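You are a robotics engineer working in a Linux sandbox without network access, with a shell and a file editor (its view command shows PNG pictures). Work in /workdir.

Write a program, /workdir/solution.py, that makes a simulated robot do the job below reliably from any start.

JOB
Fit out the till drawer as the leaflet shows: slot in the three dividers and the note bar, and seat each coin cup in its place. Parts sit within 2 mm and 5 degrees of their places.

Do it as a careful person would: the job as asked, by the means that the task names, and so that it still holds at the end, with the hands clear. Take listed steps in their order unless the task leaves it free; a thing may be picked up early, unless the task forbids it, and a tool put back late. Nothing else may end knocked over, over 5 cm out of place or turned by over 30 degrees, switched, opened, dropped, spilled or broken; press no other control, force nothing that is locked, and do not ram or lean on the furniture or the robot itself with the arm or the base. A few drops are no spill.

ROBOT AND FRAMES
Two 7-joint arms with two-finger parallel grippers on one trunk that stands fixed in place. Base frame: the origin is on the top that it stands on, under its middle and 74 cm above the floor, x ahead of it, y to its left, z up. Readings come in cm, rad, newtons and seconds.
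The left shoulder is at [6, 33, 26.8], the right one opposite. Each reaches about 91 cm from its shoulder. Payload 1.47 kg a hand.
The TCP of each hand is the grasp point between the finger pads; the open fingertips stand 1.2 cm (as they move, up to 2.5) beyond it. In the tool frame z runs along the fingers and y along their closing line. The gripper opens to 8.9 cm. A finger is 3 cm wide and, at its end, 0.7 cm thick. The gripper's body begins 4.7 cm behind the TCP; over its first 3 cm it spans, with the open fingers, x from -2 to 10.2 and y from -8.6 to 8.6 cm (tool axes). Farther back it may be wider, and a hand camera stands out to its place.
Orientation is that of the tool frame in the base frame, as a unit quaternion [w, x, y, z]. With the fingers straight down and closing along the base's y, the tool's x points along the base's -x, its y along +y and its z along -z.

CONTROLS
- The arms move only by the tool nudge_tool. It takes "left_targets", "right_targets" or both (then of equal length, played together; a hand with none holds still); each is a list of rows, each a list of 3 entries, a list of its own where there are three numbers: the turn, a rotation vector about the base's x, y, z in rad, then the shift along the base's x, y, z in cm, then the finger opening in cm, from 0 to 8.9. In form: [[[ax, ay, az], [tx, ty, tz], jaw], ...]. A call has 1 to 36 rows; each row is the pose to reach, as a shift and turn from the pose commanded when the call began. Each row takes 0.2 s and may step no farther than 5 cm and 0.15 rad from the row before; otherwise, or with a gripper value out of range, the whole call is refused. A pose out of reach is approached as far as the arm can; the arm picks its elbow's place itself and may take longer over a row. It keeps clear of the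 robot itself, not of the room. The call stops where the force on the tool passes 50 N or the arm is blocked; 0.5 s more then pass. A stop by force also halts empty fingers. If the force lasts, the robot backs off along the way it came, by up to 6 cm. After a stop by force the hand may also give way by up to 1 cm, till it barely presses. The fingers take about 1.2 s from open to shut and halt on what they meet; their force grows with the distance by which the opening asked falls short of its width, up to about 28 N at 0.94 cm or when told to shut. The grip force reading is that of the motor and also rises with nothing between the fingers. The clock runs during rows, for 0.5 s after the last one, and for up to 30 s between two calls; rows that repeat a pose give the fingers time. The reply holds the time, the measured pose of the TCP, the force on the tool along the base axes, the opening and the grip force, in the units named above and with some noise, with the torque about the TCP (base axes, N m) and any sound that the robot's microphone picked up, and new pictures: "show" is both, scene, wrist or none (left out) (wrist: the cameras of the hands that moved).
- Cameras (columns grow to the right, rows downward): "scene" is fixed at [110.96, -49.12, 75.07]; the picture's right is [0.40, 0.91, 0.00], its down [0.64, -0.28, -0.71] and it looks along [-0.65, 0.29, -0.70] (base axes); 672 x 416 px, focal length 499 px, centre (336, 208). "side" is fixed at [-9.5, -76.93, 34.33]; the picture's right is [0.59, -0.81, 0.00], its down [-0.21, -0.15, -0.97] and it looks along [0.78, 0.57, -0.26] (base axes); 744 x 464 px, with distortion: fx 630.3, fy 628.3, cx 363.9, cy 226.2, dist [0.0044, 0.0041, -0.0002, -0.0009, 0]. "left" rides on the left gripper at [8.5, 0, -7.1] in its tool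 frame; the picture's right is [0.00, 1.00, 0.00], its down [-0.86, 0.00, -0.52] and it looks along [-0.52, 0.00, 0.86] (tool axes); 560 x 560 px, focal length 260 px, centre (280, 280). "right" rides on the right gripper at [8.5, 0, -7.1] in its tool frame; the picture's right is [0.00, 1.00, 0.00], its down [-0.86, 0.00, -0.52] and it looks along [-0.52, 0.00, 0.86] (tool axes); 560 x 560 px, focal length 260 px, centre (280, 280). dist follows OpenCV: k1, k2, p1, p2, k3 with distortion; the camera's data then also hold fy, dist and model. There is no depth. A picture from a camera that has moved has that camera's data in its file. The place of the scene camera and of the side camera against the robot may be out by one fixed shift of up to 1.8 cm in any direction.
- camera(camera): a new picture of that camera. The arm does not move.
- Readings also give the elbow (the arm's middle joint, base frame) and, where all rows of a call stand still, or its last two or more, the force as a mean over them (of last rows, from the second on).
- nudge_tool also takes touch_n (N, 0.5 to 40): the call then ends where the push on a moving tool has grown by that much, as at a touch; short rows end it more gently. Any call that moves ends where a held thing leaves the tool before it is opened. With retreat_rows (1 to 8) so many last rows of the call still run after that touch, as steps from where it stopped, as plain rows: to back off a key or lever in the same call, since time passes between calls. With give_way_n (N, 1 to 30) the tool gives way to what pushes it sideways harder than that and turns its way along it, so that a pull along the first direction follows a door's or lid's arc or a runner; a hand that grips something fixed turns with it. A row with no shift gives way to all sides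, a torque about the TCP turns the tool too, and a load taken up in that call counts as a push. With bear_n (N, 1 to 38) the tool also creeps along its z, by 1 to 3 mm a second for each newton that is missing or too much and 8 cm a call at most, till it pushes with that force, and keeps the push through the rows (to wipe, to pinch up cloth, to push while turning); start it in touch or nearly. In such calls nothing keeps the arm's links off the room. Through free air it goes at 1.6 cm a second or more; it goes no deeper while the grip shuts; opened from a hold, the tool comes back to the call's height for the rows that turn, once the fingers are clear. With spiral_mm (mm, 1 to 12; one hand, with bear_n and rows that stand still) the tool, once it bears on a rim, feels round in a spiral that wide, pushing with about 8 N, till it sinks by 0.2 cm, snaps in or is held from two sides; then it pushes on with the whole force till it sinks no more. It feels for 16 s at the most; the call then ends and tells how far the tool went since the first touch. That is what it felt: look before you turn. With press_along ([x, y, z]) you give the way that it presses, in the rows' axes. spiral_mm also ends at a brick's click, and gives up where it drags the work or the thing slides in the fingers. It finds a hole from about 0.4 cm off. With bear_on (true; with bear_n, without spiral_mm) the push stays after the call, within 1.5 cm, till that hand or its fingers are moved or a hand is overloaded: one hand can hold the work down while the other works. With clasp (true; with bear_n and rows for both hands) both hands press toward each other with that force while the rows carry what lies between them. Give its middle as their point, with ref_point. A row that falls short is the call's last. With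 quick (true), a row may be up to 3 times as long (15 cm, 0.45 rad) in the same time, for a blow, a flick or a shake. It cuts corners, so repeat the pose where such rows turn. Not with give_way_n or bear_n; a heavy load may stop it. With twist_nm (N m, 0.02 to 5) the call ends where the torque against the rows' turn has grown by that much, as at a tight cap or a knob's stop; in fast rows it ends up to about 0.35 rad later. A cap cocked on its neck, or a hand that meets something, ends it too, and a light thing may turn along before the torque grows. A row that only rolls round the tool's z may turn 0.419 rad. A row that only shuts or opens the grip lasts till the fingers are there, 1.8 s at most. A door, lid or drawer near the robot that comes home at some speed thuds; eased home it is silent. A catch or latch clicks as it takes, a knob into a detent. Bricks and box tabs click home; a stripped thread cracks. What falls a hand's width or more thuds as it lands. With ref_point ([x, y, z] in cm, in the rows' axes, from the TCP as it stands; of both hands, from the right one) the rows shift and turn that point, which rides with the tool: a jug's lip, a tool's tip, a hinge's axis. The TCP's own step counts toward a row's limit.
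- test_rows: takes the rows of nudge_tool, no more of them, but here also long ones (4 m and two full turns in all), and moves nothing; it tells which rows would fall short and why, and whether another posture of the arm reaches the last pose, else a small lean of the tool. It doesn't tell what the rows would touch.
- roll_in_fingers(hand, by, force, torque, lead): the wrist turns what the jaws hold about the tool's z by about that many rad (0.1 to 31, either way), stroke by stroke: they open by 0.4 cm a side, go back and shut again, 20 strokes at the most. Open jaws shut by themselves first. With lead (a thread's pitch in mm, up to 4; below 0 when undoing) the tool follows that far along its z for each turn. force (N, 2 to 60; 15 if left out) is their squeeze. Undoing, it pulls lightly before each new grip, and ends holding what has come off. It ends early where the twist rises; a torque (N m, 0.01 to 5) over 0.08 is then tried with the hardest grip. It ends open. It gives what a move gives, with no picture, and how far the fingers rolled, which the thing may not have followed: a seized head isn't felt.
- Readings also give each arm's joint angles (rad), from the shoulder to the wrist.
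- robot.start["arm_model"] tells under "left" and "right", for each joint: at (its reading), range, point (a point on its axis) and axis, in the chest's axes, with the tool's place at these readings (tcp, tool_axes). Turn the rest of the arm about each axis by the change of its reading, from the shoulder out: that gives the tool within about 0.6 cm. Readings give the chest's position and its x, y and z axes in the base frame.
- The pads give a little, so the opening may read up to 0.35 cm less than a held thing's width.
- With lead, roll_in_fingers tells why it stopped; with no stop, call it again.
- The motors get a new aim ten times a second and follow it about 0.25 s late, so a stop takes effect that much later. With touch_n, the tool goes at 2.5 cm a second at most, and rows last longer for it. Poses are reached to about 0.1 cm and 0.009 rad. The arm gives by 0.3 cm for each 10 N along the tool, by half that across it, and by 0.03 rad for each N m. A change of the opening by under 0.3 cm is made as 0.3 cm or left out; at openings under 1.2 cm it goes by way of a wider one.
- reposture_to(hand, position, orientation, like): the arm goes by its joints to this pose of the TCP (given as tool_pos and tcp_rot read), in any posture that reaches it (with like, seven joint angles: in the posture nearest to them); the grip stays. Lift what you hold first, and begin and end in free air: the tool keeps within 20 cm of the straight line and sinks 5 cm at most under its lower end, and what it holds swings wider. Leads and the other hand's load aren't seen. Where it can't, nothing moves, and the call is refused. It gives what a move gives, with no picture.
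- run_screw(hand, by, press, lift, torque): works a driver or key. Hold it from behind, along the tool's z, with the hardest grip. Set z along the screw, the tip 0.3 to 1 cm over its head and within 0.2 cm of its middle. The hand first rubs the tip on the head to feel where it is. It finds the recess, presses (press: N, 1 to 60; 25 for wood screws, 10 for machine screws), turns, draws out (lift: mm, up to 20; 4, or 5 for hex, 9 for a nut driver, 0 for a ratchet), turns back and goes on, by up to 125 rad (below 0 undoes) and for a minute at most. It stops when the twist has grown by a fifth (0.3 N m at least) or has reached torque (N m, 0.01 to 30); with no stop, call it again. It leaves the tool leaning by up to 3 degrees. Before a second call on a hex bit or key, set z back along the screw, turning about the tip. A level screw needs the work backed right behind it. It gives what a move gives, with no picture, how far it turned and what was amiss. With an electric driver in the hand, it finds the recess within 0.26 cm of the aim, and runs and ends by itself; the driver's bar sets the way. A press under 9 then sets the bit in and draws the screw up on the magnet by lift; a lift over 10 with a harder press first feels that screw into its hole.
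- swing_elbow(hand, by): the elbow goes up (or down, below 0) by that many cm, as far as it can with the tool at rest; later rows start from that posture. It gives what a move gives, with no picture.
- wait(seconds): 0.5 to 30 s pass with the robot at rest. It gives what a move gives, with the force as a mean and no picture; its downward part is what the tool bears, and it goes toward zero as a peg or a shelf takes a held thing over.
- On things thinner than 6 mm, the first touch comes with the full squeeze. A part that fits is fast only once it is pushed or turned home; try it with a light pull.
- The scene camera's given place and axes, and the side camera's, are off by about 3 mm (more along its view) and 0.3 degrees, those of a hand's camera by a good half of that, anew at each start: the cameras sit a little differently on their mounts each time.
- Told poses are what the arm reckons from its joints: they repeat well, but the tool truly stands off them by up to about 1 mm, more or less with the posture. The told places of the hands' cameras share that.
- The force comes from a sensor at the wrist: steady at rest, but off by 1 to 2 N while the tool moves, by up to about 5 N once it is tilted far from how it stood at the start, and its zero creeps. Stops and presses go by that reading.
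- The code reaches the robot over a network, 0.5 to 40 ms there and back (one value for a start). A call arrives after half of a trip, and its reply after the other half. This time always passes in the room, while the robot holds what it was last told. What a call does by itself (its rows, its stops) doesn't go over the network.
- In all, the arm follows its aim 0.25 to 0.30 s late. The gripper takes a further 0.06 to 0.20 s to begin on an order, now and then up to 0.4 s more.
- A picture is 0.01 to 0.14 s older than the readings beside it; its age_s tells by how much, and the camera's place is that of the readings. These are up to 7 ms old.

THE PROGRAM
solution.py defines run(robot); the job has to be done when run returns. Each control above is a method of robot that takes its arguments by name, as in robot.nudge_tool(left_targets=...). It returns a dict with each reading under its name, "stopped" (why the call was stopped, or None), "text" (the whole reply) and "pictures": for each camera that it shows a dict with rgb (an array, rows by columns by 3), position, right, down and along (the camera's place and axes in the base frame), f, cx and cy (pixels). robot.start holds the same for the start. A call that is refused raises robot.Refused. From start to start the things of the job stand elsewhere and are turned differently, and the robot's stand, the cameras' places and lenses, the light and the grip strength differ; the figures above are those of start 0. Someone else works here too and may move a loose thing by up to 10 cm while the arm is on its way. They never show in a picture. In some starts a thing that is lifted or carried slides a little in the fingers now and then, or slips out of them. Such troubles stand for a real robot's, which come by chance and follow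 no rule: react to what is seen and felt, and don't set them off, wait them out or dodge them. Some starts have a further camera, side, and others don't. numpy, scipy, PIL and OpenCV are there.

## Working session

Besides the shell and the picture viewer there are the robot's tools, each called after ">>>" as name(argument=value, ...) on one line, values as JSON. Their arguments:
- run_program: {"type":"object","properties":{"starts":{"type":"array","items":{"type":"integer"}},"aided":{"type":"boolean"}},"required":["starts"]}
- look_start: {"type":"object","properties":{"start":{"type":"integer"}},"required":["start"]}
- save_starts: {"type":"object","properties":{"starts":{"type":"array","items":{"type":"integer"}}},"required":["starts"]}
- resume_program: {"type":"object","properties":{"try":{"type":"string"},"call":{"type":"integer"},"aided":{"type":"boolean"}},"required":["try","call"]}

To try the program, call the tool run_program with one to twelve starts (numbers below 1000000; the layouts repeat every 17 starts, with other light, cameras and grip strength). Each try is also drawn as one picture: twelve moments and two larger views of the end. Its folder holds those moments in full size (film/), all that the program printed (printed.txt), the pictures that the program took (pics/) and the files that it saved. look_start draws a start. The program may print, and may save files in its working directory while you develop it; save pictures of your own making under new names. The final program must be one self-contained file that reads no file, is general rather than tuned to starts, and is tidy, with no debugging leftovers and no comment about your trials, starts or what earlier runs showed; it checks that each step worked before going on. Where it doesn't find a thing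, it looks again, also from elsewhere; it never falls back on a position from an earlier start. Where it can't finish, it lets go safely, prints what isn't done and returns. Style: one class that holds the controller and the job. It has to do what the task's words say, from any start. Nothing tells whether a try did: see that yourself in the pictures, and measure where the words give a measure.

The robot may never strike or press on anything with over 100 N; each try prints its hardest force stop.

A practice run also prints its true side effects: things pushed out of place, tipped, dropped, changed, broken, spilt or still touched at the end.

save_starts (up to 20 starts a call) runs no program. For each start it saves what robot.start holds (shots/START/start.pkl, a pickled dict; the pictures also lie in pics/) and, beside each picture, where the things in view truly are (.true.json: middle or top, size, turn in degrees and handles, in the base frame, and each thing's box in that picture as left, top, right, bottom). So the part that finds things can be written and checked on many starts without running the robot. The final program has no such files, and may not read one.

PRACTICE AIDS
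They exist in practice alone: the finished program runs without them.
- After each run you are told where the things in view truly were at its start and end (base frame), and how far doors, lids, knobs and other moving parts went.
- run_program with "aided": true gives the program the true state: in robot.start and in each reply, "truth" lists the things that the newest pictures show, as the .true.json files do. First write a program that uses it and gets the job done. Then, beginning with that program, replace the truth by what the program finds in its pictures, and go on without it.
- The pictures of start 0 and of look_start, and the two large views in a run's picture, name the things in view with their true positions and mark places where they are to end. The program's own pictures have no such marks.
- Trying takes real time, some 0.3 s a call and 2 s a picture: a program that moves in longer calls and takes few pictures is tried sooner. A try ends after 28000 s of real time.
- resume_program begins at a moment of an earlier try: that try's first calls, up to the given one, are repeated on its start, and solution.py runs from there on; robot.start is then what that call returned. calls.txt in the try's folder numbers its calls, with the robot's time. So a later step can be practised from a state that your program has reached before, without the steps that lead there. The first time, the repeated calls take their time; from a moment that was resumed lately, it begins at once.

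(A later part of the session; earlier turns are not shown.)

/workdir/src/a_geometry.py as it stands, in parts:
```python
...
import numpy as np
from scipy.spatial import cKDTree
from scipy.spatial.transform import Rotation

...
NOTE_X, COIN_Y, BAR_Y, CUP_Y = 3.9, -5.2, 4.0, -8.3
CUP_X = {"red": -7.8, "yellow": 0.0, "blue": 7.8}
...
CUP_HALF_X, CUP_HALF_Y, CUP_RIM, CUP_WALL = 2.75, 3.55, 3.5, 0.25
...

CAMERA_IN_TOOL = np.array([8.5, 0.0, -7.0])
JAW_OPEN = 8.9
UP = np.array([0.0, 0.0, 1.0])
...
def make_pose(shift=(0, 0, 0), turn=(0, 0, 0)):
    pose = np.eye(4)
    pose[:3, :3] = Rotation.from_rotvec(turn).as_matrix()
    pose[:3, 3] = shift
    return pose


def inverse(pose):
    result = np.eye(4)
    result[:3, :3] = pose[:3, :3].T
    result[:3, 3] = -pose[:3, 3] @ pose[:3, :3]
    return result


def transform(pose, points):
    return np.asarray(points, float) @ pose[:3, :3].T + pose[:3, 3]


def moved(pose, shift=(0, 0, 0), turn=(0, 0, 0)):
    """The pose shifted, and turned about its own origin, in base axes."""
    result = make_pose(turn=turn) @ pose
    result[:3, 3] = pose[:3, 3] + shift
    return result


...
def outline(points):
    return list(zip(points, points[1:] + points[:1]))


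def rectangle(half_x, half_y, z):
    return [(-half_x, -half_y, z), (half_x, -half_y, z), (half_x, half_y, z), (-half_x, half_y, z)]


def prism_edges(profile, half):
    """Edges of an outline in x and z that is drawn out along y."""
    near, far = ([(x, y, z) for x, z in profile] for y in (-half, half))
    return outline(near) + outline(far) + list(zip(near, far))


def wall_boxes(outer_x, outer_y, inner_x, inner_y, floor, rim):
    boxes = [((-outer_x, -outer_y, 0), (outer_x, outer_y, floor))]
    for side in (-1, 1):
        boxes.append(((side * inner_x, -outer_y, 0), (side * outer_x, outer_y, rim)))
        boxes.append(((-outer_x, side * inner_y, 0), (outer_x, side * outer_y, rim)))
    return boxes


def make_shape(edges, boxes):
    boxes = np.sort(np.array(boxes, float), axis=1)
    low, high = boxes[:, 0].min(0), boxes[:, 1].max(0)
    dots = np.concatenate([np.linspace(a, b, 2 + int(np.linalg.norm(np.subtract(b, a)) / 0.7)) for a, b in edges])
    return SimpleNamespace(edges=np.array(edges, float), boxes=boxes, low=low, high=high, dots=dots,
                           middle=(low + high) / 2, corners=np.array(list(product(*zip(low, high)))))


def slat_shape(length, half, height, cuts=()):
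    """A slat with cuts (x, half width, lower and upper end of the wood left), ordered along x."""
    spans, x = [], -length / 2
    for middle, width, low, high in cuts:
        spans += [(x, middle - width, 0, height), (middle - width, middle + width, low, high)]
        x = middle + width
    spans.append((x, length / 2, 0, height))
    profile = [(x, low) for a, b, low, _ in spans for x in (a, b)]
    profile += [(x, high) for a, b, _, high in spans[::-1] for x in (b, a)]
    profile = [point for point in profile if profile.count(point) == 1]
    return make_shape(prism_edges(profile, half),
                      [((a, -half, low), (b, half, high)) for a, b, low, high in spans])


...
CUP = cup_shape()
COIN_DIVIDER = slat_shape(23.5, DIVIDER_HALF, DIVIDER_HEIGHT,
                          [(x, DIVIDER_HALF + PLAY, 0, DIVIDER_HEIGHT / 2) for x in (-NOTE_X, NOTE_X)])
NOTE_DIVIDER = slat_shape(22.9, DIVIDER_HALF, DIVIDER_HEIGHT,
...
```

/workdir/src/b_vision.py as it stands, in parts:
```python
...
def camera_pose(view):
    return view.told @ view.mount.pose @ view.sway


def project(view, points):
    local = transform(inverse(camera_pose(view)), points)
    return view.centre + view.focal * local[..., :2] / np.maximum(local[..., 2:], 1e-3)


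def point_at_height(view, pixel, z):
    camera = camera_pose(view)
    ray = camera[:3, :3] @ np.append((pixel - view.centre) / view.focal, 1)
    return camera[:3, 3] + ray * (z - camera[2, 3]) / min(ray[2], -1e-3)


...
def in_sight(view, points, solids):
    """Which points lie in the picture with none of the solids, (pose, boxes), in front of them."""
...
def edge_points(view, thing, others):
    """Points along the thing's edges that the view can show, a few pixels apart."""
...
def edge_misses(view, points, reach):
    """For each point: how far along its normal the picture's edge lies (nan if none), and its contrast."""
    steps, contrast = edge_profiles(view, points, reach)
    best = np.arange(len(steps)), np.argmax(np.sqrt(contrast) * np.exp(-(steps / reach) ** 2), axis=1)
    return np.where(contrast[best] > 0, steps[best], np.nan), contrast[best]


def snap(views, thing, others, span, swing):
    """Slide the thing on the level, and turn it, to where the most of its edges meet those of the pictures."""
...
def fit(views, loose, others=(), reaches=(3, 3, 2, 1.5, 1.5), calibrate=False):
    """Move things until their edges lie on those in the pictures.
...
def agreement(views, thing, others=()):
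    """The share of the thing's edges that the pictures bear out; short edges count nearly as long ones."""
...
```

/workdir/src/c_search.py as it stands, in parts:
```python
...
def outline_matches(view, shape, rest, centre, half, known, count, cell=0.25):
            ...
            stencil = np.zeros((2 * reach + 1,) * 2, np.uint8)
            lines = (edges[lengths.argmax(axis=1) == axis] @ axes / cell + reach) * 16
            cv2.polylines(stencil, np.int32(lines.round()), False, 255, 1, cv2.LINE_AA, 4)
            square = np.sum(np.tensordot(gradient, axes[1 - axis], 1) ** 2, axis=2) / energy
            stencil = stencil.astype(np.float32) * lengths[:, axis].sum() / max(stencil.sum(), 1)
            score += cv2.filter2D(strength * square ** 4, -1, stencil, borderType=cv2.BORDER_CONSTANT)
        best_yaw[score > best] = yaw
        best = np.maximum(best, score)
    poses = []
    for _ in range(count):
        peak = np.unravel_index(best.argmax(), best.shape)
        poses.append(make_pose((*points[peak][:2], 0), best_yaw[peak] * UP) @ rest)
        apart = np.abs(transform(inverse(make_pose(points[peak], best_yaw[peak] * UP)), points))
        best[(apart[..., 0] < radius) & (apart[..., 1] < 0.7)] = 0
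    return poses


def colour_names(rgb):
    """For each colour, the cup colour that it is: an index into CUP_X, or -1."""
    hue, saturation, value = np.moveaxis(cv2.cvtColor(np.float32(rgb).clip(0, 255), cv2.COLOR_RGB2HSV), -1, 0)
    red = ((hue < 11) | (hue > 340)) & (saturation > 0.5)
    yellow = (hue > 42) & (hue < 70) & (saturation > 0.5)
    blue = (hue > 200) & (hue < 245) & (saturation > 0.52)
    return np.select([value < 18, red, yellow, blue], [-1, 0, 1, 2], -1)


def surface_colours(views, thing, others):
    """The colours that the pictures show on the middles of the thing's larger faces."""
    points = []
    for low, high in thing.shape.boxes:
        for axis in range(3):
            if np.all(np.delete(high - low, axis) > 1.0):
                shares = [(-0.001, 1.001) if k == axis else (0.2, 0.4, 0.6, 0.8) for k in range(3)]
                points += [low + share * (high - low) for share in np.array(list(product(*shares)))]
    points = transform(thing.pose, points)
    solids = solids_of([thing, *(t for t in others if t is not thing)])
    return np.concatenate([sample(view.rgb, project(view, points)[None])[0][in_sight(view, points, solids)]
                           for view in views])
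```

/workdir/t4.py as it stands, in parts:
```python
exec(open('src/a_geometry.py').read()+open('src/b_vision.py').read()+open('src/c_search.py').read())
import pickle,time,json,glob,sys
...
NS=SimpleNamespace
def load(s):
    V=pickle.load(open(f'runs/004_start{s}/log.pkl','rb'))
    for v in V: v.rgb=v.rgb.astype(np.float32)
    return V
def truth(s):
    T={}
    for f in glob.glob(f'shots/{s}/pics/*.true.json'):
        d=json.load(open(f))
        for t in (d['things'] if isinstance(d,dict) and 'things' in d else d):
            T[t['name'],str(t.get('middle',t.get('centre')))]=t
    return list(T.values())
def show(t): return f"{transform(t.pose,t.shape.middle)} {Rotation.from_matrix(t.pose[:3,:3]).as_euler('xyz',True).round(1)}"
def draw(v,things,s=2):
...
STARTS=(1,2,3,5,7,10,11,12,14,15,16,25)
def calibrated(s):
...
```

View /workdir/v/a.jpg

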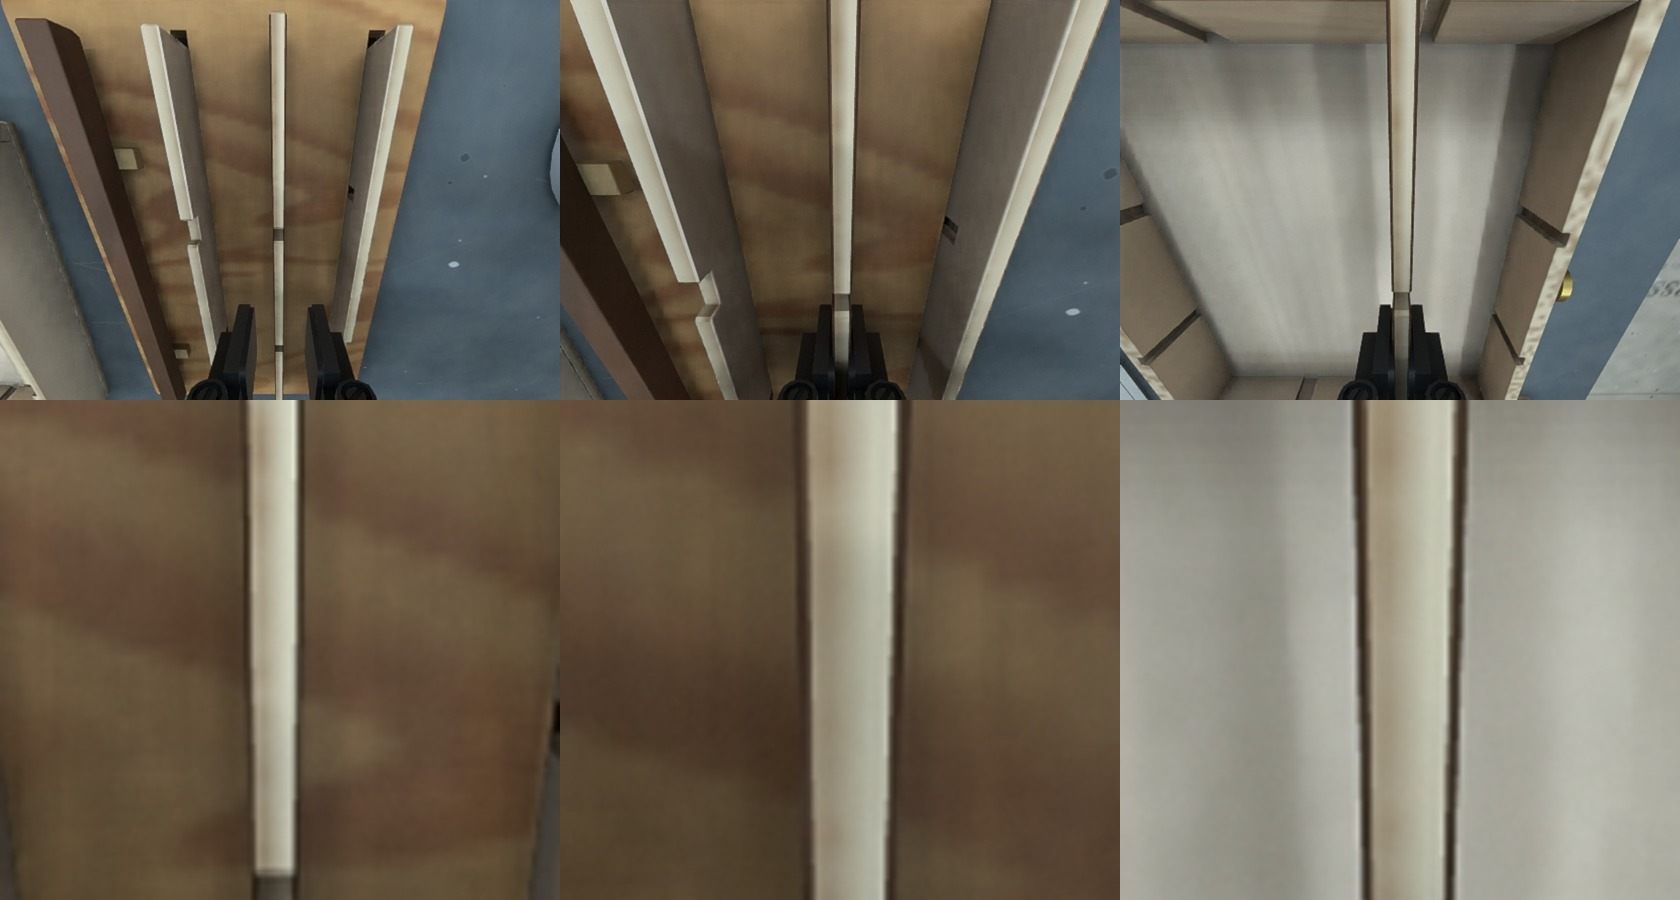

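```bash
cd /workdir; python - <<'E'
s=open('src/a_geometry.py').read()
s=s.replace('''def slat_shape(length, half, height, cuts=()):
    """A slat with cuts (x, half width, lower and upper end of the wood left), ordered along x."""
''','''def slat_shape(length, half, height, cuts=(), veneer=0.0):
    """A slat with cuts (x, half width, lower and upper end of the wood left), ordered along x.

    A dark veneer makes the light top look narrower than the slat.
    """
''')
s=s.replace('''    return make_shape(prism_edges(profile, half),
                      [((a, -half, low), (b, half, high)) for a, b, low, high in spans])
''','''    edges = np.array(prism_edges(profile, half))
    edges[np.all(edges[..., 2] == height, axis=1)] *= (1, 1 - veneer / half, 1)
    return make_shape(edges, [((a, -half, low), (b, half, high)) for a, b, low, high in spans])
''')
s=s.replace("DIVIDER_HEIGHT / 2) for x in (-NOTE_X, NOTE_X)])","DIVIDER_HEIGHT / 2) for x in (-NOTE_X, NOTE_X)], 0.06)")
s=s.replace("from scipy.spatial import cKDTree\n","from scipy.optimize import least_squares\nfrom scipy.spatial import cKDTree\n")
open('src/a_geometry.py','w').write(s)
s=open('src/c_search.py').read()
old=s[s.index('def colour_names'):s.index('def surface_colours')]
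new='''def has_colour(rgb, colour):
    """Which of the white-balanced colours are those of the cup of that colour."""
    hue, saturation, value = np.moveaxis(cv2.cvtColor(np.float32(rgb).clip(0, 255), cv2.COLOR_RGB2HSV), -1, 0)
    middle, tolerance, least = CUP_HUES[colour]
    return (np.abs((hue - middle + 180) % 360 - 180) < tolerance) & (saturation > least) & (value > 12)


def colour_patches(view, colour):
    """Outlines of the patches of a cup's colour that could, by their size, be the most of a cup."""
    mask = has_colour(view.rgb * view.mount.gain, colour).astype(np.uint8)
    mask = cv2.morphologyEx(cv2.morphologyEx(mask, cv2.MORPH_OPEN, None), cv2.MORPH_CLOSE, np.ones((5, 5)))
    patches = []
    for contour in cv2.findContours(mask, cv2.RETR_EXTERNAL, cv2.CHAIN_APPROX_SIMPLE)[0]:
        pixels = contour[:, 0].astype(float)
        spot = point_at_height(view, (pixels.min(0) + pixels.max(0)) / 2, CUP_RIM)
        depth = transform(inverse(camera_pose(view)), spot)[2]
        if depth < 60 and 12 < cv2.contourArea(contour) * (depth / view.focal) ** 2 < 110:
            patches.append(SimpleNamespace(view=view, pixels=pixels, spot=spot))
    return patches


def patch_matches(views, colour, rests):
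    """Poses of a cup, lying about like one of the rests, whose outlines are those of the coloured patches."""
    ways = np.array([(np.cos(a), np.sin(a)) for a in np.arange(0, 2 * np.pi, np.pi / 16)])
    corners = np.unique(CUP.edges.reshape(-1, 3), axis=0)
    patches = [colour_patches(view, colour) for view in views]
    for patch in sum(patches, []):
        extents = patch.pixels @ ways.T
        beyond = patch.pixels[extents.argmax(axis=0)] + 3 * ways
        patch.extent = extents.max(axis=0) + 0.5
        patch.whole = in_sight(patch.view, np.array([point_at_height(patch.view, p, CUP_RIM) for p in beyond]), ())
    matches = []
    for group in product(*(found or [None] for found in patches)):
        group = [patch for patch in group if patch]
        if not group or np.ptp([patch.spot for patch in group], axis=0).max() > 5:
            continue

        def misses(change, start):
            points = transform(moved(start, change[:3], change[3:]), corners - CUP.middle)
            gaps = [(project(p.view, points) @ ways.T).max(axis=0) - p.extent for p in group]
            gaps = [np.where(p.whole, gap, np.minimum(gap, 0)) for p, gap in zip(group, gaps)]
            return np.concatenate([*gaps, change / (3, 3, 0.5, 0.1, 0.1, 3)])

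        for rest, yaw in product(rests, np.arange(0, 2 * np.pi, np.pi / 4)):
            if yaw < np.pi or rest[2, 2] < 0.5:
                start = make_pose(np.mean([patch.spot for patch in group], axis=0), yaw * UP) @ rest
                result = least_squares(misses, np.zeros(6), loss="soft_l1", ftol=1e-3, max_nfev=25, args=(start,))
                pose = moved(start, result.x[:3], result.x[3:]) @ make_pose(-CUP.middle)
                matches.append((result.cost / len(group), pose))
    return [pose for _, pose in sorted(matches, key=lambda match: match[0])]


'''
s=s.replace(old,new)
open('src/c_search.py','w').write(s)
s=open('src/a_geometry.py').read()
s=s.replace('''
CAMERA_IN_TOOL''','''
# Hue, its tolerance and the least saturation of each cup, once the drawer's floor has the tint of birch.
CUP_HUES = {"red": (358, 15, 0.45), "yellow": (52, 11, 0.5), "blue": (218, 20, 0.45)}
BIRCH_TINT = np.array([1.08, 1.0, 0.87])

CAMERA_IN_TOOL''',1)
open('src/a_geometry.py','w').write(s)
E
cat > t5.py <<'E'
exec(open('t4.py').read())
ims=[]
for s in STARTS:
    V,d,col=calibrated(s); t0=time.time(); V[0].mount.gain=BIRCH_TINT/(col/col[1])
    vs=[V[6],V[7]]; known=[d]
    T=truth(s)
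    for name in CUP_X:
        c=[]
        for i,p in enumerate(patch_matches(vs,name,[np.eye(4)])[:4]):
            t=NS(shape=CUP,pose=p,ground=0); w=[copy(v) for v in vs]
            fit(w,[(t,[.3,.3,.3,.05,.05,.05])],known)
            c.append((agreement(w,t,known),t,i))
        c.sort(key=lambda x:-x[0])
        tr=[t for t in T if t['name'].startswith(name)]
        hsv=np.median(cv2.cvtColor((surface_colours(vs,c[0][1],known)*V[0].mount.gain)[None].astype(np.float32),cv2.COLOR_RGB2HSV)[0],0)
        print(s,name,show(c[0][1]),' '.join(f"{a:.2f}/{m}" for a,t,m in c[:3]),hsv,[(t['centre'],t['yaw'],t['tilt']) for t in tr[:1]])
        known.append(c[0][1])
    im=draw(vs[0],known[1:],1)[:400]
    for k,colr in zip(CUP_X,((255,0,255),(0,255,0),(255,255,0))):
        for p in colour_patches(vs[0],k): cv2.polylines(im,[np.int32(p.pixels)],True,colr)
    ims.append(im[100:360])
print(time.time()-t0)
cv2.imwrite('v/a.png',np.vstack([np.hstack(ims[i:i+3]) for i in (0,3,6,9)]))
E
python t5.py 12 2>&1 | cut -c1-220
```

```text
1 red [79.01 -8.5   3.04] [ -1.8  13.3 101.4] 0.75/1 0.57/0 0.33/2 [ 3.72  0.7  91.13] [([79.1, -9.2, 3.6], -167.0, 0)]
1 yellow [ 76.47 -38.88   2.19] [-63.8 -29.4 170.2] 0.23/3 0.15/1 0.13/2 [ 40.04   0.86 107.  ] [([77.1, -37.3, 3.1], 9.0, 17)]
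1 blue [ 72.99 -22.25   2.68] [ 7.9 -8.8 72.2] 0.50/1 0.49/0 0.34/3 [218.38   0.61  78.83] [([73.3, -22.5, 3.6], -21.0, 0)]
2 red [ 81.53 -12.48   2.61] [-2.4 -7.6 40. ] 0.58/0 0.43/1 0.20/2 [ 3.7   0.75 74.1 ] [([81.6, -12.8, 3.6], 130.0, 0)]
2 yellow [ 72.11 -35.63   2.91] [-13.9  -3.7  72.5] 0.76/0 0.34/1 0.22/2 [ 42.91   0.85 101.57] [([72.2, -35.4, 3.3], -18.0, 15)]
2 blue [ 78.36 -22.62   3.25] [-1.1 -6.2 91.8] 0.68/0 0.68/1 0.17/3 [217.39   0.57  70.02] [([78.4, -22.6, 3.6], 2.0, 0)]
3 red [71.52 -6.66  2.64] [-19.4  -0.2   9.8] 0.86/0 0.86/1 0.28/3 [  4.48   0.73 116.87] [([71.9, -7.2, 3.3], -80.0, 18)]
3 yellow [ 75.05 -30.99   3.29] [  3.1  -4.6 175.5] 0.67/1 0.66/0 0.16/2 [ 41.96   0.79 121.26] [([75.1, -31.1, 3.6], 85.0, 0)]
3 blue [ 84.32 -11.     1.48] [-22.2  17.3  -7.5] 0.30/0 0.26/1 0.24/2 [215.87   0.63  77.67] [([83.7, -12.6, 3.2], 88.0, 15)]
5 red [ 75.28 -10.7    3.02] [  0.4  -0.3 167.9] 0.87/1 0.86/0 0.23/3 [ 3.76  0.77 70.2 ] [([75.5, -11.0, 3.6], -102.0, 0)]
5 yellow [ 77.16 -34.4    3.29] [-7.8  1.9  7.5] 0.64/0 0.63/1 0.16/3 [ 40.82   0.77 100.28] [([77.2, -34.4, 3.6], 98.0, 0)]
5 blue [ 74.97 -22.79   2.73] [ 4.9  4.6 -7.3] 0.60/1 0.37/0 0.24/3 [217.48   0.51  77.54] [([75.1, -23.0, 3.6], 83.0, 0)]
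7 red [ 73.49 -11.13   2.87] [-0.6 -1.8 94.1] 0.76/0 0.76/1 0.21/2 [ 3.71  0.76 60.32] [([73.7, -11.4, 3.6], 4.0, 0)]
7 yellow [ 75.49 -31.72   3.2 ] [  0.8   0.7 127.4] 0.80/1 0.53/0 0.20/2 [41.71  0.83 80.57] [([75.3, -31.8, 3.6], -143.0, 0)]
7 blue [ 74.69 -20.03   2.88] [12.8  0.7 11.8] 0.54/1 0.39/0 0.19/2 [216.48   0.57  55.67] [([74.8, -20.2, 3.6], -77.0, 0)]
10 red [ 83.78 -11.58   2.48] [-8.  19.7  3.1] 0.49/0 0.44/1 0.20/2 [ 3.54  0.76 67.47] [([83.7, -11.9, 3.1], 96.0, 18)]
10 yellow [ 70.84 -36.28   2.93] [-29.6   4.3 110.9] 0.33/1 0.33/0 0.19/3 [43.38  0.86 87.15] [([71.3, -35.9, 3.2], -161.0, 15)]
10 blue [ 80.22 -22.08   3.05] [ -7.   -1.  132.8] 0.57/0 0.54/1 0.14/3 [216.63   0.56  60.82] [([80.3, -22.1, 3.6], -137.0, 0)]
11 red [ 82.92 -10.51   2.93] [14.1 15.1 78.5] 0.54/0 0.52/1 0.19/2 [ 4.39  0.69 87.71] [([82.8, -10.9, 3.3], -15.0, 14)]
11 yellow [ 69.78 -30.76   3.14] [-21.5   0.8  89. ] 0.55/0 0.54/1 0.14/3 [44.31  0.86 94.19] [([70.0, -30.7, 3.3], 179.0, 16)]
11 blue [ 76.29 -19.85   3.18] [ 2.9 -8.2 93. ] 0.69/2 0.36/0 0.25/1 [216.46   0.58  67.68] [([76.4, -20.0, 3.6], 3.0, 0)]
12 red [ 82.7  -14.46   3.15] [  0.3  -0.8 105.8] 0.76/0 0.41/1 0.21/3 [ 4.27  0.7  86.68] [([82.8, -14.5, 3.6], -164.0, 0)]
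12 yellow [ 75.52 -35.95   3.33] [ 0.7  1.6 37.8] 0.87/2 0.27/0 0.25/3 [ 39.66   0.84 108.11] [([75.5, -35.8, 3.6], 128.0, 0)]
12 blue [ 73.99 -24.74   2.74] [ 5.8  1.  23.2] 0.62/1 0.61/0 0.15/3 [217.62   0.52  74.61] [([74.3, -24.8, 3.6], -66.0, 0)]
14 red [ 80.72 -10.2    3.54] [-13.2  -0.3  16.3] 0.54/1 0.54/0 0.16/3 [ 4.11  0.77 77.37] [([80.9, -10.6, 3.6], 106.0, 0)]
14 yellow [ 69.92 -37.09   2.65] [-25.5   0.3 129.6] 0.50/1 0.50/0 0.24/3 [ 42.7    0.85 111.51] [([70.4, -36.8, 3.3], 40.0, 17)]
14 blue [ 82.13 -20.53   2.94] [-15.2  -2.5 111.9] 0.54/1 0.52/0 0.14/2 [216.99   0.54  72.96] [([82.1, -20.7, 3.6], -159.0, 0)]
15 red [82.82 -7.89  2.85] [-0.7 22.8 65.2] 0.85/0 0.85/1 0.18/3 [ 3.79  0.74 87.96] [([82.7, -8.2, 3.2], -25.0, 21)]
15 yellow [ 76.85 -34.05   3.12] [-5.4  3.4 28.1] 0.53/1 0.53/0 0.17/3 [40.31  0.82 88.19] [([76.9, -34.1, 3.6], 119.0, 0)]
15 blue [ 73.54 -23.29   2.78] [  5.5   7.9 -10.4] 0.49/1 0.28/0 0.14/2 [217.79   0.53  63.55] [([73.8, -23.5, 3.6], 81.0, 0)]
16 red [ 73.31 -10.58   2.72] [-0.5  0.6 67.7] 0.84/0 0.84/1 0.23/2 [ 3.31  0.76 68.  ] [([73.6, -11.0, 3.6], 157.0, 0)]
16 yellow [ 78.35 -33.45   3.14] [-0.1  1.4 49.9] 0.83/0 0.83/1 0.15/3 [ 41.53   0.8  100.52] [([78.3, -33.4, 3.6], -40.0, 0)]
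16 blue [ 72.96 -23.38   2.78] [ -3.9 -10.6 153.7] 0.56/2 0.50/1 0.43/0 [216.91   0.55  78.45] [([73.2, -23.5, 3.6], -113.0, 0)]
25 red [ 73.62 -15.06   2.98] [  5.5 -15.   82.4] 0.51/0 0.48/1 0.31/3 [ 4.31  0.82 44.02] []
25 yellow [ 66.39 -36.66   2.42] [-2.2 -0.  90.5] 0.52/3 0.28/1 0.25/0 [42.35  0.9  62.51] []
25 blue [ 72.4  -27.09   2.88] [10.2 -6.8 92. ] 0.53/1 0.52/0 0.35/2 [217.4    0.58  45.35] []
0.7244040966033936
```

View /workdir/v/a.png

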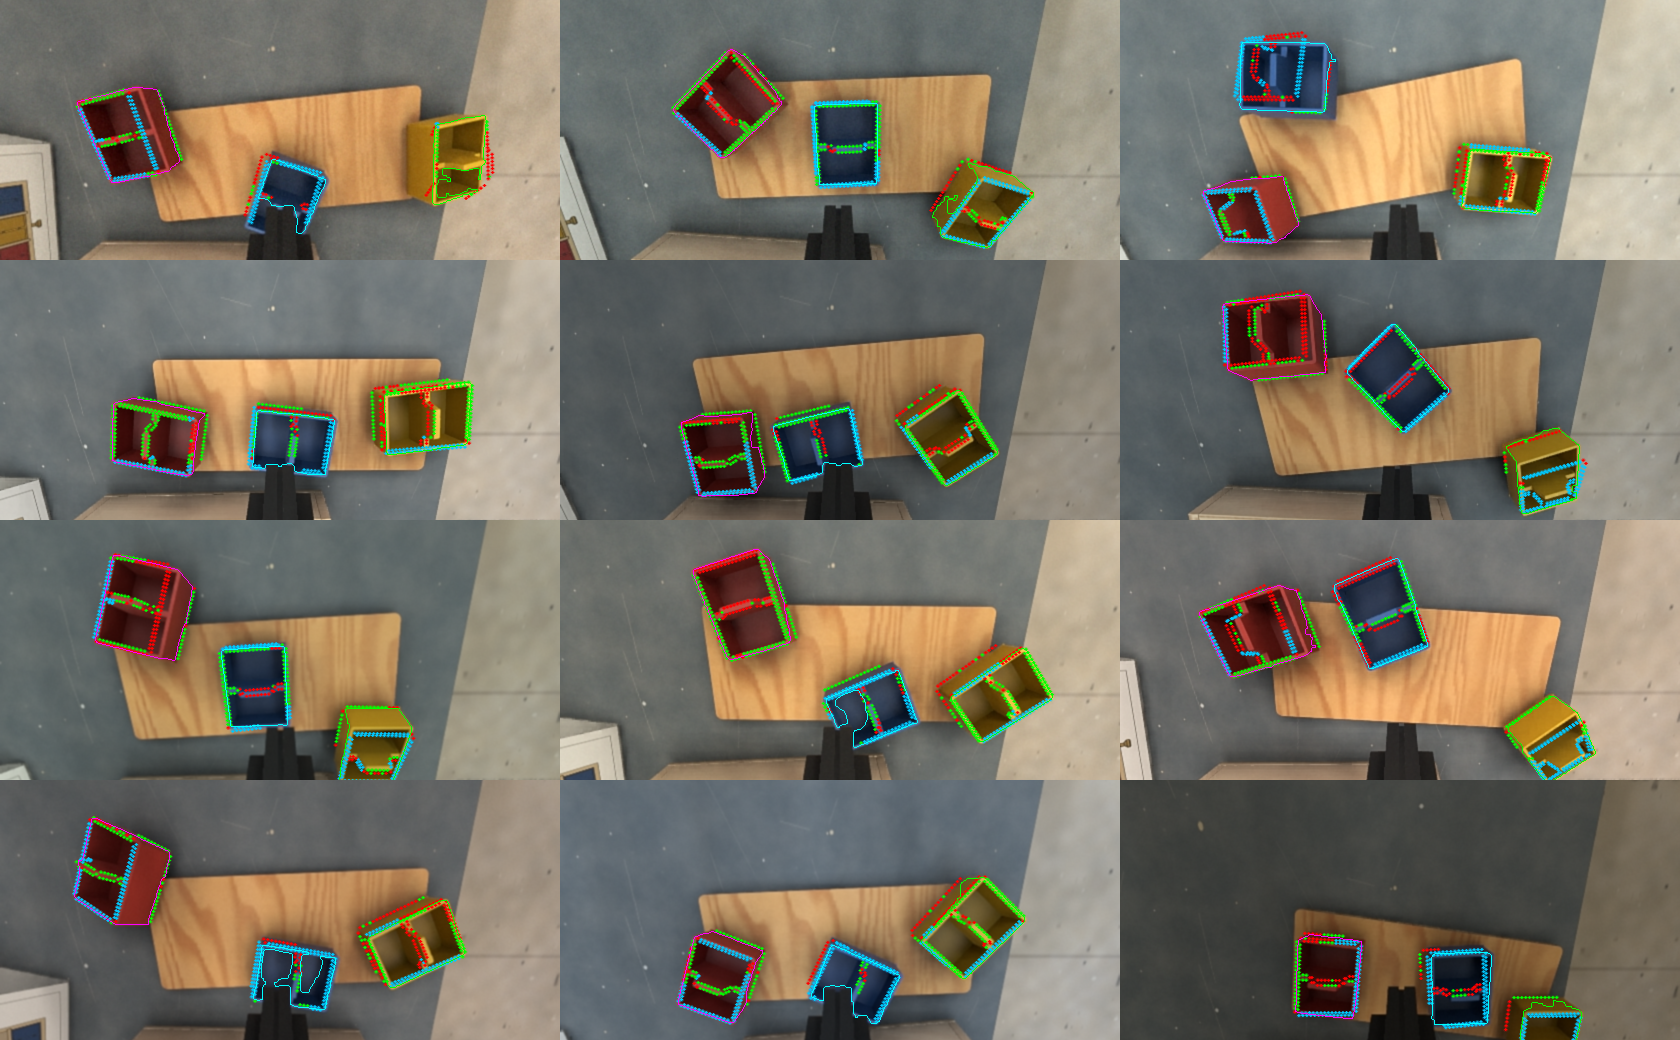

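```bash
cd /workdir; python - <<'E'
s=open('src/a_geometry.py').read()
s=s.replace('''{"red": (358, 15, 0.45), "yellow": (52, 11, 0.5), "blue": (218, 20, 0.45)}''','''{"red": (0, 15, 0.45), "yellow": (48, 12, 0.68), "blue": (222, 14, 0.38)}''')
open('src/a_geometry.py','w').write(s)
s=open('src/c_search.py').read()
s=s.replace('''change / (3, 3, 0.5, 0.1, 0.1, 3)])''','''change / (3, 3, 0.05, 0.01, 0.01, 3)])''')
s=s.replace('''                start = make_pose(np.mean([patch.spot for patch in group], axis=0), yaw * UP) @ rest
''','''                start = moved(rest, np.mean([patch.spot for patch in group], axis=0) * (1, 1, 0)) @ make_pose(turn=yaw * UP)
''')
s=s.replace('''    return [pose for _, pose in sorted(matches, key=lambda match: match[0])]
''','''    poses = []
    for _, pose in sorted(matches, key=lambda match: match[0]):
        if all(cKDTree(transform(other, CUP.corners)).query(transform(pose, CUP.corners))[0].max() > 0.4
               for other in poses):
            poses.append(pose)
    return poses
''')
open('src/c_search.py','w').write(s)
s=open('t5.py').read()
s=s.replace("patch_matches(vs,name,[np.eye(4)])[:4]","patch_matches(vs,name,RESTS)[:10]")
s=s.replace("ims=[]","ims=[]\nRESTS=[make_pose((0,0,z)) for z in (3.6,2.4)]+[make_pose((0,0,3.25),(.29*np.cos(a),.29*np.sin(a),0)) for a in np.arange(8)*np.pi/4]")
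s=s.replace("            fit(w,","            snap(w,t,known,.5,.1); fit(w,")
s=s.replace("[.3,.3,.3,.05,.05,.05]","[.3,.3,.2,.05,.05,.05]")
s=s.replace(",hsv,",",")
open('t5.py','w').write(s)
E
python t5.py 12 2>&1 | cut -c1-220
```

```text
1 red [79.13 -8.98  3.38] [  0.1  -0.1 102.7] 0.86/4 0.74/0 0.74/6 [([79.1, -9.2, 3.6], -167.0, 0)]
1 yellow [ 77.38 -37.65   2.2 ] [-4.8 -6.6 99.9] 0.59/6 0.53/0 0.48/1 [([77.1, -37.3, 3.1], 9.0, 17)]
1 blue [ 73.13 -22.56   3.28] [ 0.9  5.  70.2] 0.85/5 0.84/8 0.84/3 [([73.3, -22.5, 3.6], -21.0, 0)]
2 red [ 81.58 -12.73   3.21] [ 0.6 -0.8 40.4] 0.92/6 0.90/7 0.90/3 [([81.6, -12.8, 3.6], 130.0, 0)]
2 yellow [ 72.23 -35.61   2.78] [-13.9  -1.6  72.6] 0.68/4 0.65/0 0.53/1 [([72.2, -35.4, 3.3], -18.0, 15)]
2 blue [ 78.24 -22.59   3.22] [-1.  -2.6 91.9] 0.80/4 0.69/1 0.68/5 [([78.4, -22.6, 3.6], 2.0, 0)]
3 red [71.57 -6.74  2.74] [-19.8   0.2   9.9] 0.88/0 0.86/2 0.83/1 [([71.9, -7.2, 3.3], -80.0, 18)]
3 yellow [ 75.03 -30.85   3.13] [-10.3  -6.  177.1] 0.61/4 0.61/3 0.56/0 [([75.1, -31.1, 3.6], 85.0, 0)]
3 blue [ 83.63 -12.3    2.53] [  3.9 -13.9 177.1] 0.77/5 0.62/4 0.56/0 [([83.7, -12.6, 3.2], 88.0, 15)]
5 red [ 75.31 -10.72   3.04] [ -0.3   0.9 -12.1] 0.91/0 0.85/8 0.76/6 [([75.5, -11.0, 3.6], -102.0, 0)]
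5 yellow [ 77.22 -34.26   3.25] [0.2 1.1 8.1] 0.69/3 0.62/2 0.59/0 [([77.2, -34.4, 3.6], 98.0, 0)]
5 blue [ 75.02 -22.73   3.38] [ 1.1  0.6 -6.8] 0.80/3 0.65/1 0.57/4 [([75.1, -23.0, 3.6], 83.0, 0)]
7 red [ 73.61 -11.23   3.24] [ 0.4 -2.  94.2] 0.90/1 0.80/0 0.77/8 [([73.7, -11.4, 3.6], 4.0, 0)]
7 yellow [ 75.55 -31.81   3.12] [ -8.2   7.  127.4] 0.66/2 0.56/0 0.50/1 [([75.3, -31.8, 3.6], -143.0, 0)]
7 blue [ 74.89 -20.1    3.33] [-0.2  4.6 13.6] 0.70/2 0.68/9 0.60/3 [([74.8, -20.2, 3.6], -77.0, 0)]
10 red [ 83.66 -11.75   2.53] [-0.7 16.7  5.1] 0.72/1 0.72/3 0.45/5 [([83.7, -11.9, 3.1], 96.0, 18)]
10 yellow [ 71.3  -35.92   2.75] [-15.6   0.1 109.4] 0.72/3 0.58/1 0.56/0 [([71.3, -35.9, 3.2], -161.0, 15)]
10 blue [ 80.28 -21.99   3.09] [ -7.2  -1.3 132.3] 0.68/2 0.63/3 0.57/0 [([80.3, -22.1, 3.6], -137.0, 0)]
11 red [ 82.84 -10.67   2.82] [14.2  2.9 76.1] 0.73/2 0.68/4 0.66/3 [([82.8, -10.9, 3.3], -15.0, 14)]
11 yellow [ 70.05 -30.65   2.82] [-14.9  -1.6  89.5] 0.73/3 0.54/0 0.49/6 [([70.0, -30.7, 3.3], 179.0, 16)]
11 blue [ 76.38 -20.     3.36] [ 0.4  1.9 93.2] 0.89/7 0.88/4 0.79/5 [([76.4, -20.0, 3.6], 3.0, 0)]
12 red [ 82.74 -14.49   3.16] [  0.3  -0.7 105.8] 0.72/4 0.72/0 0.61/2 [([82.8, -14.5, 3.6], -164.0, 0)]
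12 yellow [ 75.58 -35.89   3.3 ] [ 0.9 -3.3 38.4] 0.85/8 0.54/1 0.51/0 [([75.5, -35.8, 3.6], 128.0, 0)]
12 blue [ 74.23 -24.87   3.37] [ 0.6  1.3 23.7] 0.95/2 0.84/4 0.80/5 [([74.3, -24.8, 3.6], -66.0, 0)]
14 red [ 80.79 -10.35   2.97] [-6.  -1.2 15.8] 0.62/3 0.62/4 0.60/5 [([80.9, -10.6, 3.6], 106.0, 0)]
14 yellow [ 70.42 -36.69   2.81] [-22.9   0.2 129.8] 0.74/0 0.37/3 0.36/2 [([70.4, -36.8, 3.3], 40.0, 17)]
14 blue [ 81.96 -20.63   3.35] [  1.7   0.4 111.3] 0.89/9 0.81/5 0.72/6 [([82.1, -20.7, 3.6], -159.0, 0)]
15 red [82.82 -7.9   2.86] [-0.7 22.7 65.1] 0.86/0 0.81/1 0.76/2 [([82.7, -8.2, 3.2], -25.0, 21)]
15 yellow [ 76.96 -34.34   2.63] [-15.1  -0.5  28.9] 0.51/1 0.49/0 0.48/3 [([76.9, -34.1, 3.6], 119.0, 0)]
15 blue [ 73.72 -23.13   3.09] [ 1.   1.7 -9. ] 0.81/2 0.67/1 0.55/3 [([73.8, -23.5, 3.6], 81.0, 0)]
16 red [ 73.35 -10.64   2.81] [-0.  -0.5 67.2] 0.84/0 0.66/3 0.63/7 [([73.6, -11.0, 3.6], 157.0, 0)]
16 yellow [ 78.56 -33.27   3.  ] [ -0.6 -11.8  53.1] 0.57/3 0.51/2 0.50/1 [([78.3, -33.4, 3.6], -40.0, 0)]
16 blue [ 73.09 -23.23   2.89] [ -0.2   6.2 -21.2] 0.66/3 0.65/0 0.64/4 [([73.2, -23.5, 3.6], -113.0, 0)]
25 red [ 73.6  -15.17   3.39] [ 1.  -0.2 81.8] 0.95/4 0.91/6 0.70/0 []
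25 yellow [ 66.99 -36.2    2.86] [-0.1  0.9 90.3] 0.60/1 0.46/8 0.44/5 []
25 blue [ 72.58 -27.36   3.3 ] [-0.  -0.7 92.2] 0.94/4 0.83/5 0.61/7 []
2.508657693862915
```

View /workdir/v/a.png

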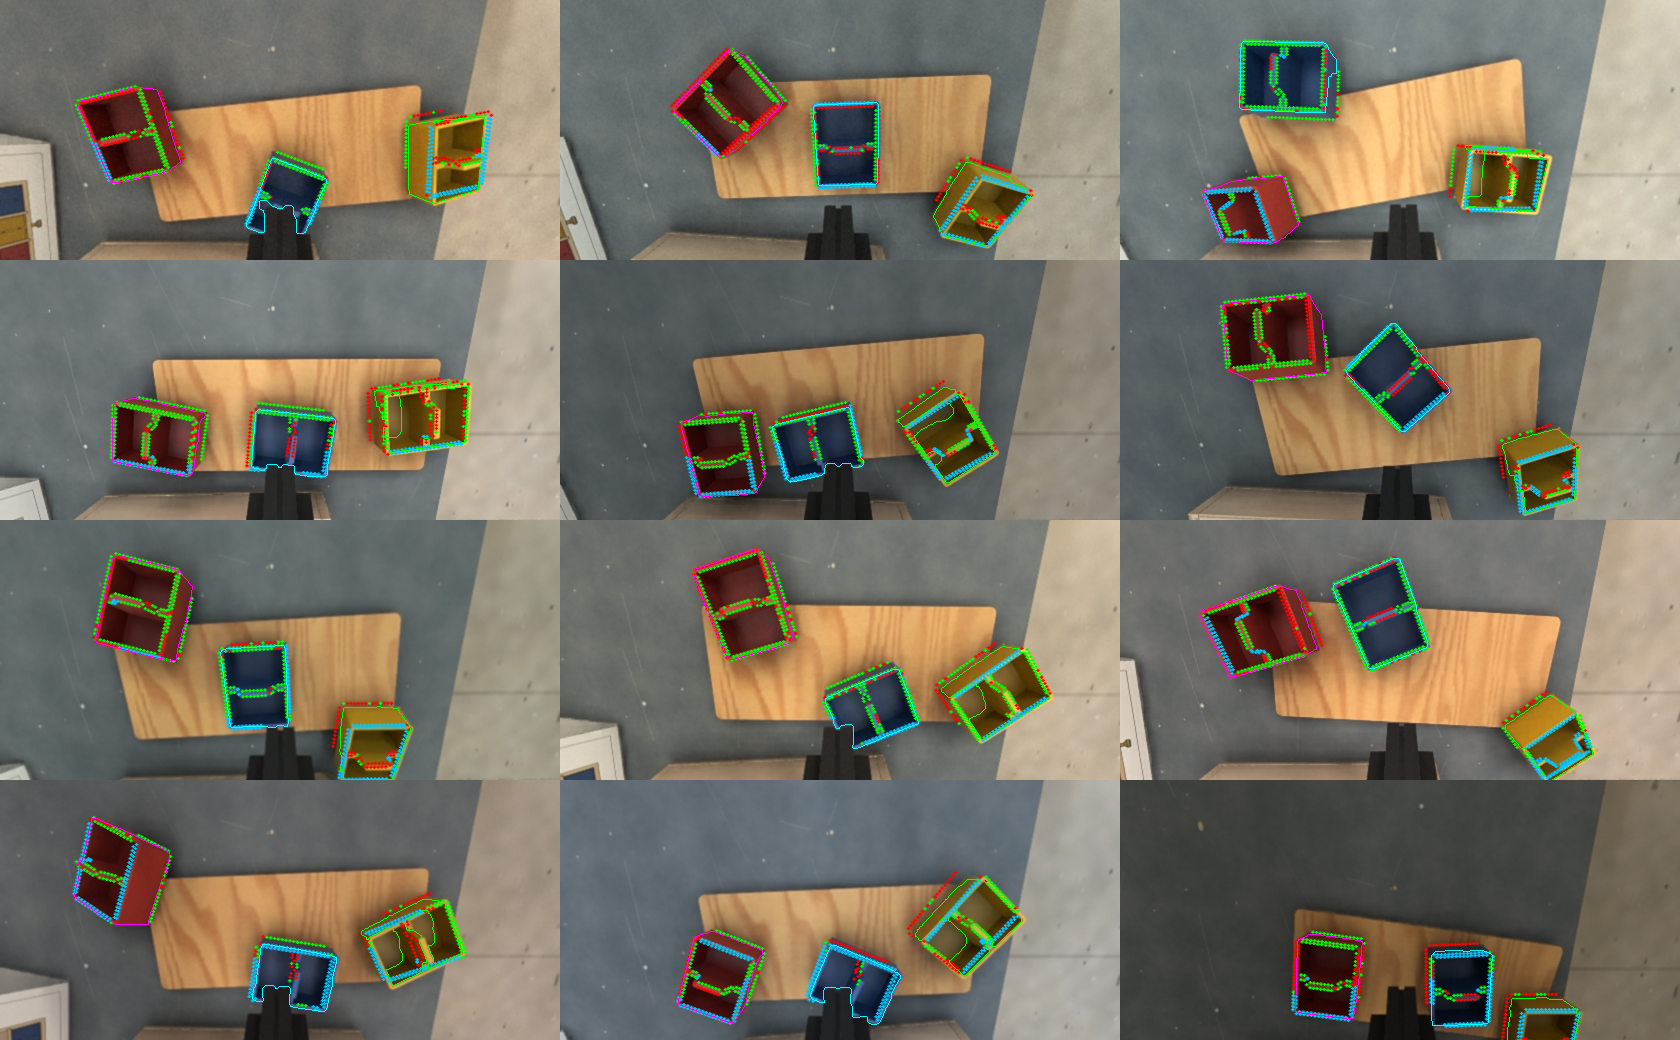

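```bash
cd /workdir
python - <<'E'
import pickle,cv2,numpy as np
L=[list(x['pictures'].values())[0] for x in pickle.load(open('runs/002_start0/log.pkl','rb'))]
for i,p in enumerate(L): print(i,p['position'],np.round(p['along'],2))
ims=[np.asarray(L[i]['rgb'])[:420,:,::-1] for i in range(len(L)) if L[i]['position'][0]>66 and L[i]['position'][0]<100]
while len(ims)%3: ims.append(ims[0]*0)
cv2.imwrite('v/b.jpg',np.vstack([np.hstack(ims[i:i+3]) for i in range(0,len(ims),3)]),[1,92])
E
```

```text
0 [ 53.2  -19.56  39.71] [ 0.05 -0.   -1.  ]
1 [ 53.28 -19.56  23.68] [ 0.05 -0.   -1.  ]
2 [ 45.41 -23.56  18.49] [ 0.52 -0.   -0.85]
3 [ 58.49 -19.61  18.45] [ 0.52 -0.   -0.85]
4 [ 53.72 -22.02  19.39] [-0.    0.53 -0.85]
5 [ 53.75 -15.93  17.42] [ 0.    0.52 -0.85]
6 [ 53.82 -14.74  27.36] [-0.    0.87 -0.5 ]
7 [43.76 -6.71 27.41] [-0.    0.87 -0.5 ]
8 [61.83 -6.73 27.37] [-0.    0.87 -0.5 ]
9 [ 61.8  -10.81  18.36] [-0.    0.87 -0.5 ]
10 [ 44.76 -10.77  18.3 ] [-0.    0.87 -0.5 ]
11 [ 48.45 -19.6   23.46] [ 0.52 -0.   -0.85]
12 [ 48.51 -17.97  21.74] [ 0.45 -0.26 -0.85]
13 [ 40.06 -24.57  22.97] [-0.18  0.46 -0.87]
14 [ 33.07 -24.6   22.95] [-0.18  0.45 -0.87]
15 [ 37.37 -13.98  20.96] [-0.45 -0.18 -0.87]
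16 [ 24.81 -24.59  20.79] [ 0.26  0.45 -0.85]
17 [ 69.94 -24.6   26.71] [ 0.26  0.45 -0.85]
18 [ 73.92 -29.56  21.08] [ 0.34  0.45 -0.82]
```

View /workdir/v/b.jpg

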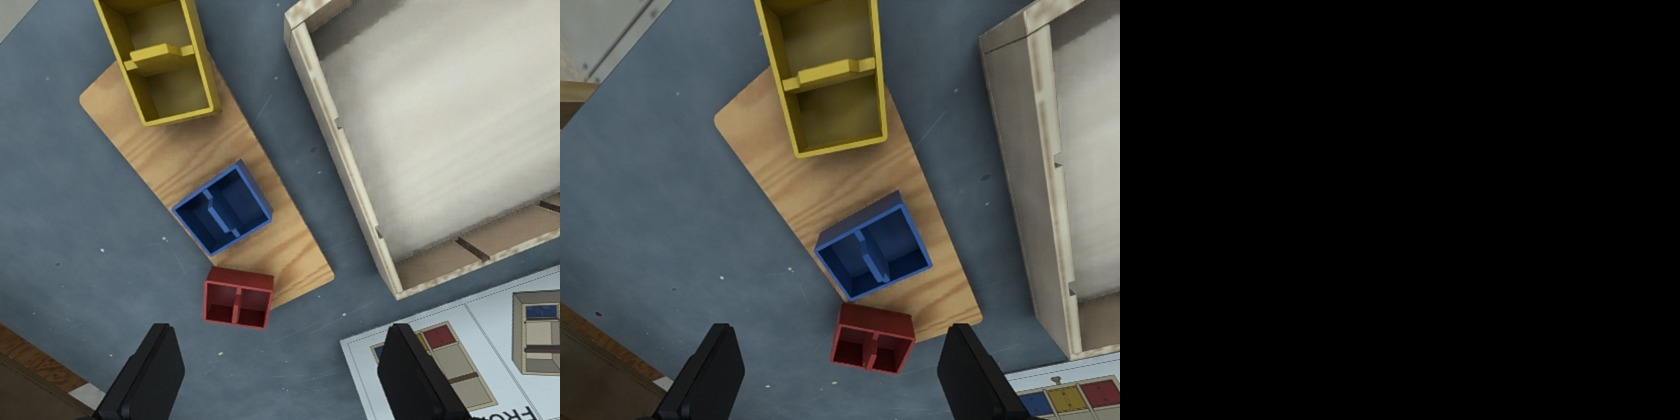

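```bash
cd /workdir; cat > t6.py <<'E'
exec(open('t4.py').read())
P=dict(hx=2.75,hy=3.55,rim=3.5,wall=.25,bx=2.75,by=3.55,sh=3.32,tb=1.6,tt=1.2,top=4.8,th=.235)
def shape(P):
    g=NS(**P); ix,iy=g.hx-g.wall,g.hy-g.wall
    tab = [(-ix, 0.1), (-ix, g.sh), (-g.tb, g.sh), (-g.tt, g.top)]
    tab += [(-x, z) for x, z in tab[::-1]]
    edges = [(a, b) for a, b in prism_edges(tab, g.th) if min(abs(a[0]), abs(b[0])) < ix]
    edges += outline(rectangle(g.hx,g.hy,g.rim)) + outline(rectangle(ix,iy,g.rim))
    edges += outline(rectangle(g.bx,g.by, 0))
    boxes = wall_boxes(min(g.hx,g.bx),min(g.hy,g.by), ix, iy, g.wall, g.rim)
    boxes += [((-ix, -g.th, 0), (ix, g.th, g.sh)),((-g.tt, -g.th, 0), (g.tt, g.th, g.top))]
    return make_shape(edges, boxes)
data=[]
for s in STARTS[:-1]:
    V,d,col=calibrated(s); seen=set()
    for t in truth(s):
        if 'cup' in t['name'] and 'board' not in t['name'] and t['tilt']==0 and t['name'] not in seen:
            seen.add(t['name'])
            c=NS(shape=CUP,pose=make_pose((*t['centre'][:2],1.2),np.radians(t['yaw']+90)*UP),ground=0)
            data.append(([copy(v) for v in V[5:8]],c,d))
def merit(sh):
    tot=0;n=0
    for vs,c,d in data:
        c.shape=sh
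        for v in vs:
            p=edge_points(v,c,[d])
            if len(p.local):
                m,k=edge_misses(v,p,1.5); tot+=np.nansum(np.exp(-(m/.6)**2)); n+=len(m)
    return tot/n
for it in range(3):
    sh=shape(P)
    for vs,c,d in data:
        c.shape=sh
        if it==0: snap(vs,c,[d],.3,.03)
        fit(vs,[(c,[.3,.3,.005,.001,.001,.05])],[d],reaches=(2,1.5,1.5))
    for k in P:
        st=.1 if k in('rim','sh','top','tb','tt') else .03
        vals=P[k]+st*np.arange(-2,3); m=[merit(shape({**P,k:v})) for v in vals]; P[k]=round(float(vals[np.argmax(m)]),3)
    print(P,max(m))
E
python t6.py
```

```text
{'hx': 2.72, 'hy': 3.52, 'rim': 3.4, 'wall': 0.25, 'bx': 2.69, 'by': 3.49, 'sh': 3.32, 'tb': 1.6, 'tt': 1.2, 'top': 4.8, 'th': 0.235} 0.6569598563387585
{'hx': 2.72, 'hy': 3.52, 'rim': 3.4, 'wall': 0.28, 'bx': 2.66, 'by': 3.43, 'sh': 3.32, 'tb': 1.6, 'tt': 1.2, 'top': 4.8, 'th': 0.235} 0.7601731026812841
{'hx': 2.72, 'hy': 3.52, 'rim': 3.4, 'wall': 0.28, 'bx': 2.66, 'by': 3.4, 'sh': 3.32, 'tb': 1.6, 'tt': 1.2, 'top': 4.8, 'th': 0.235} 0.8361982125876566
```

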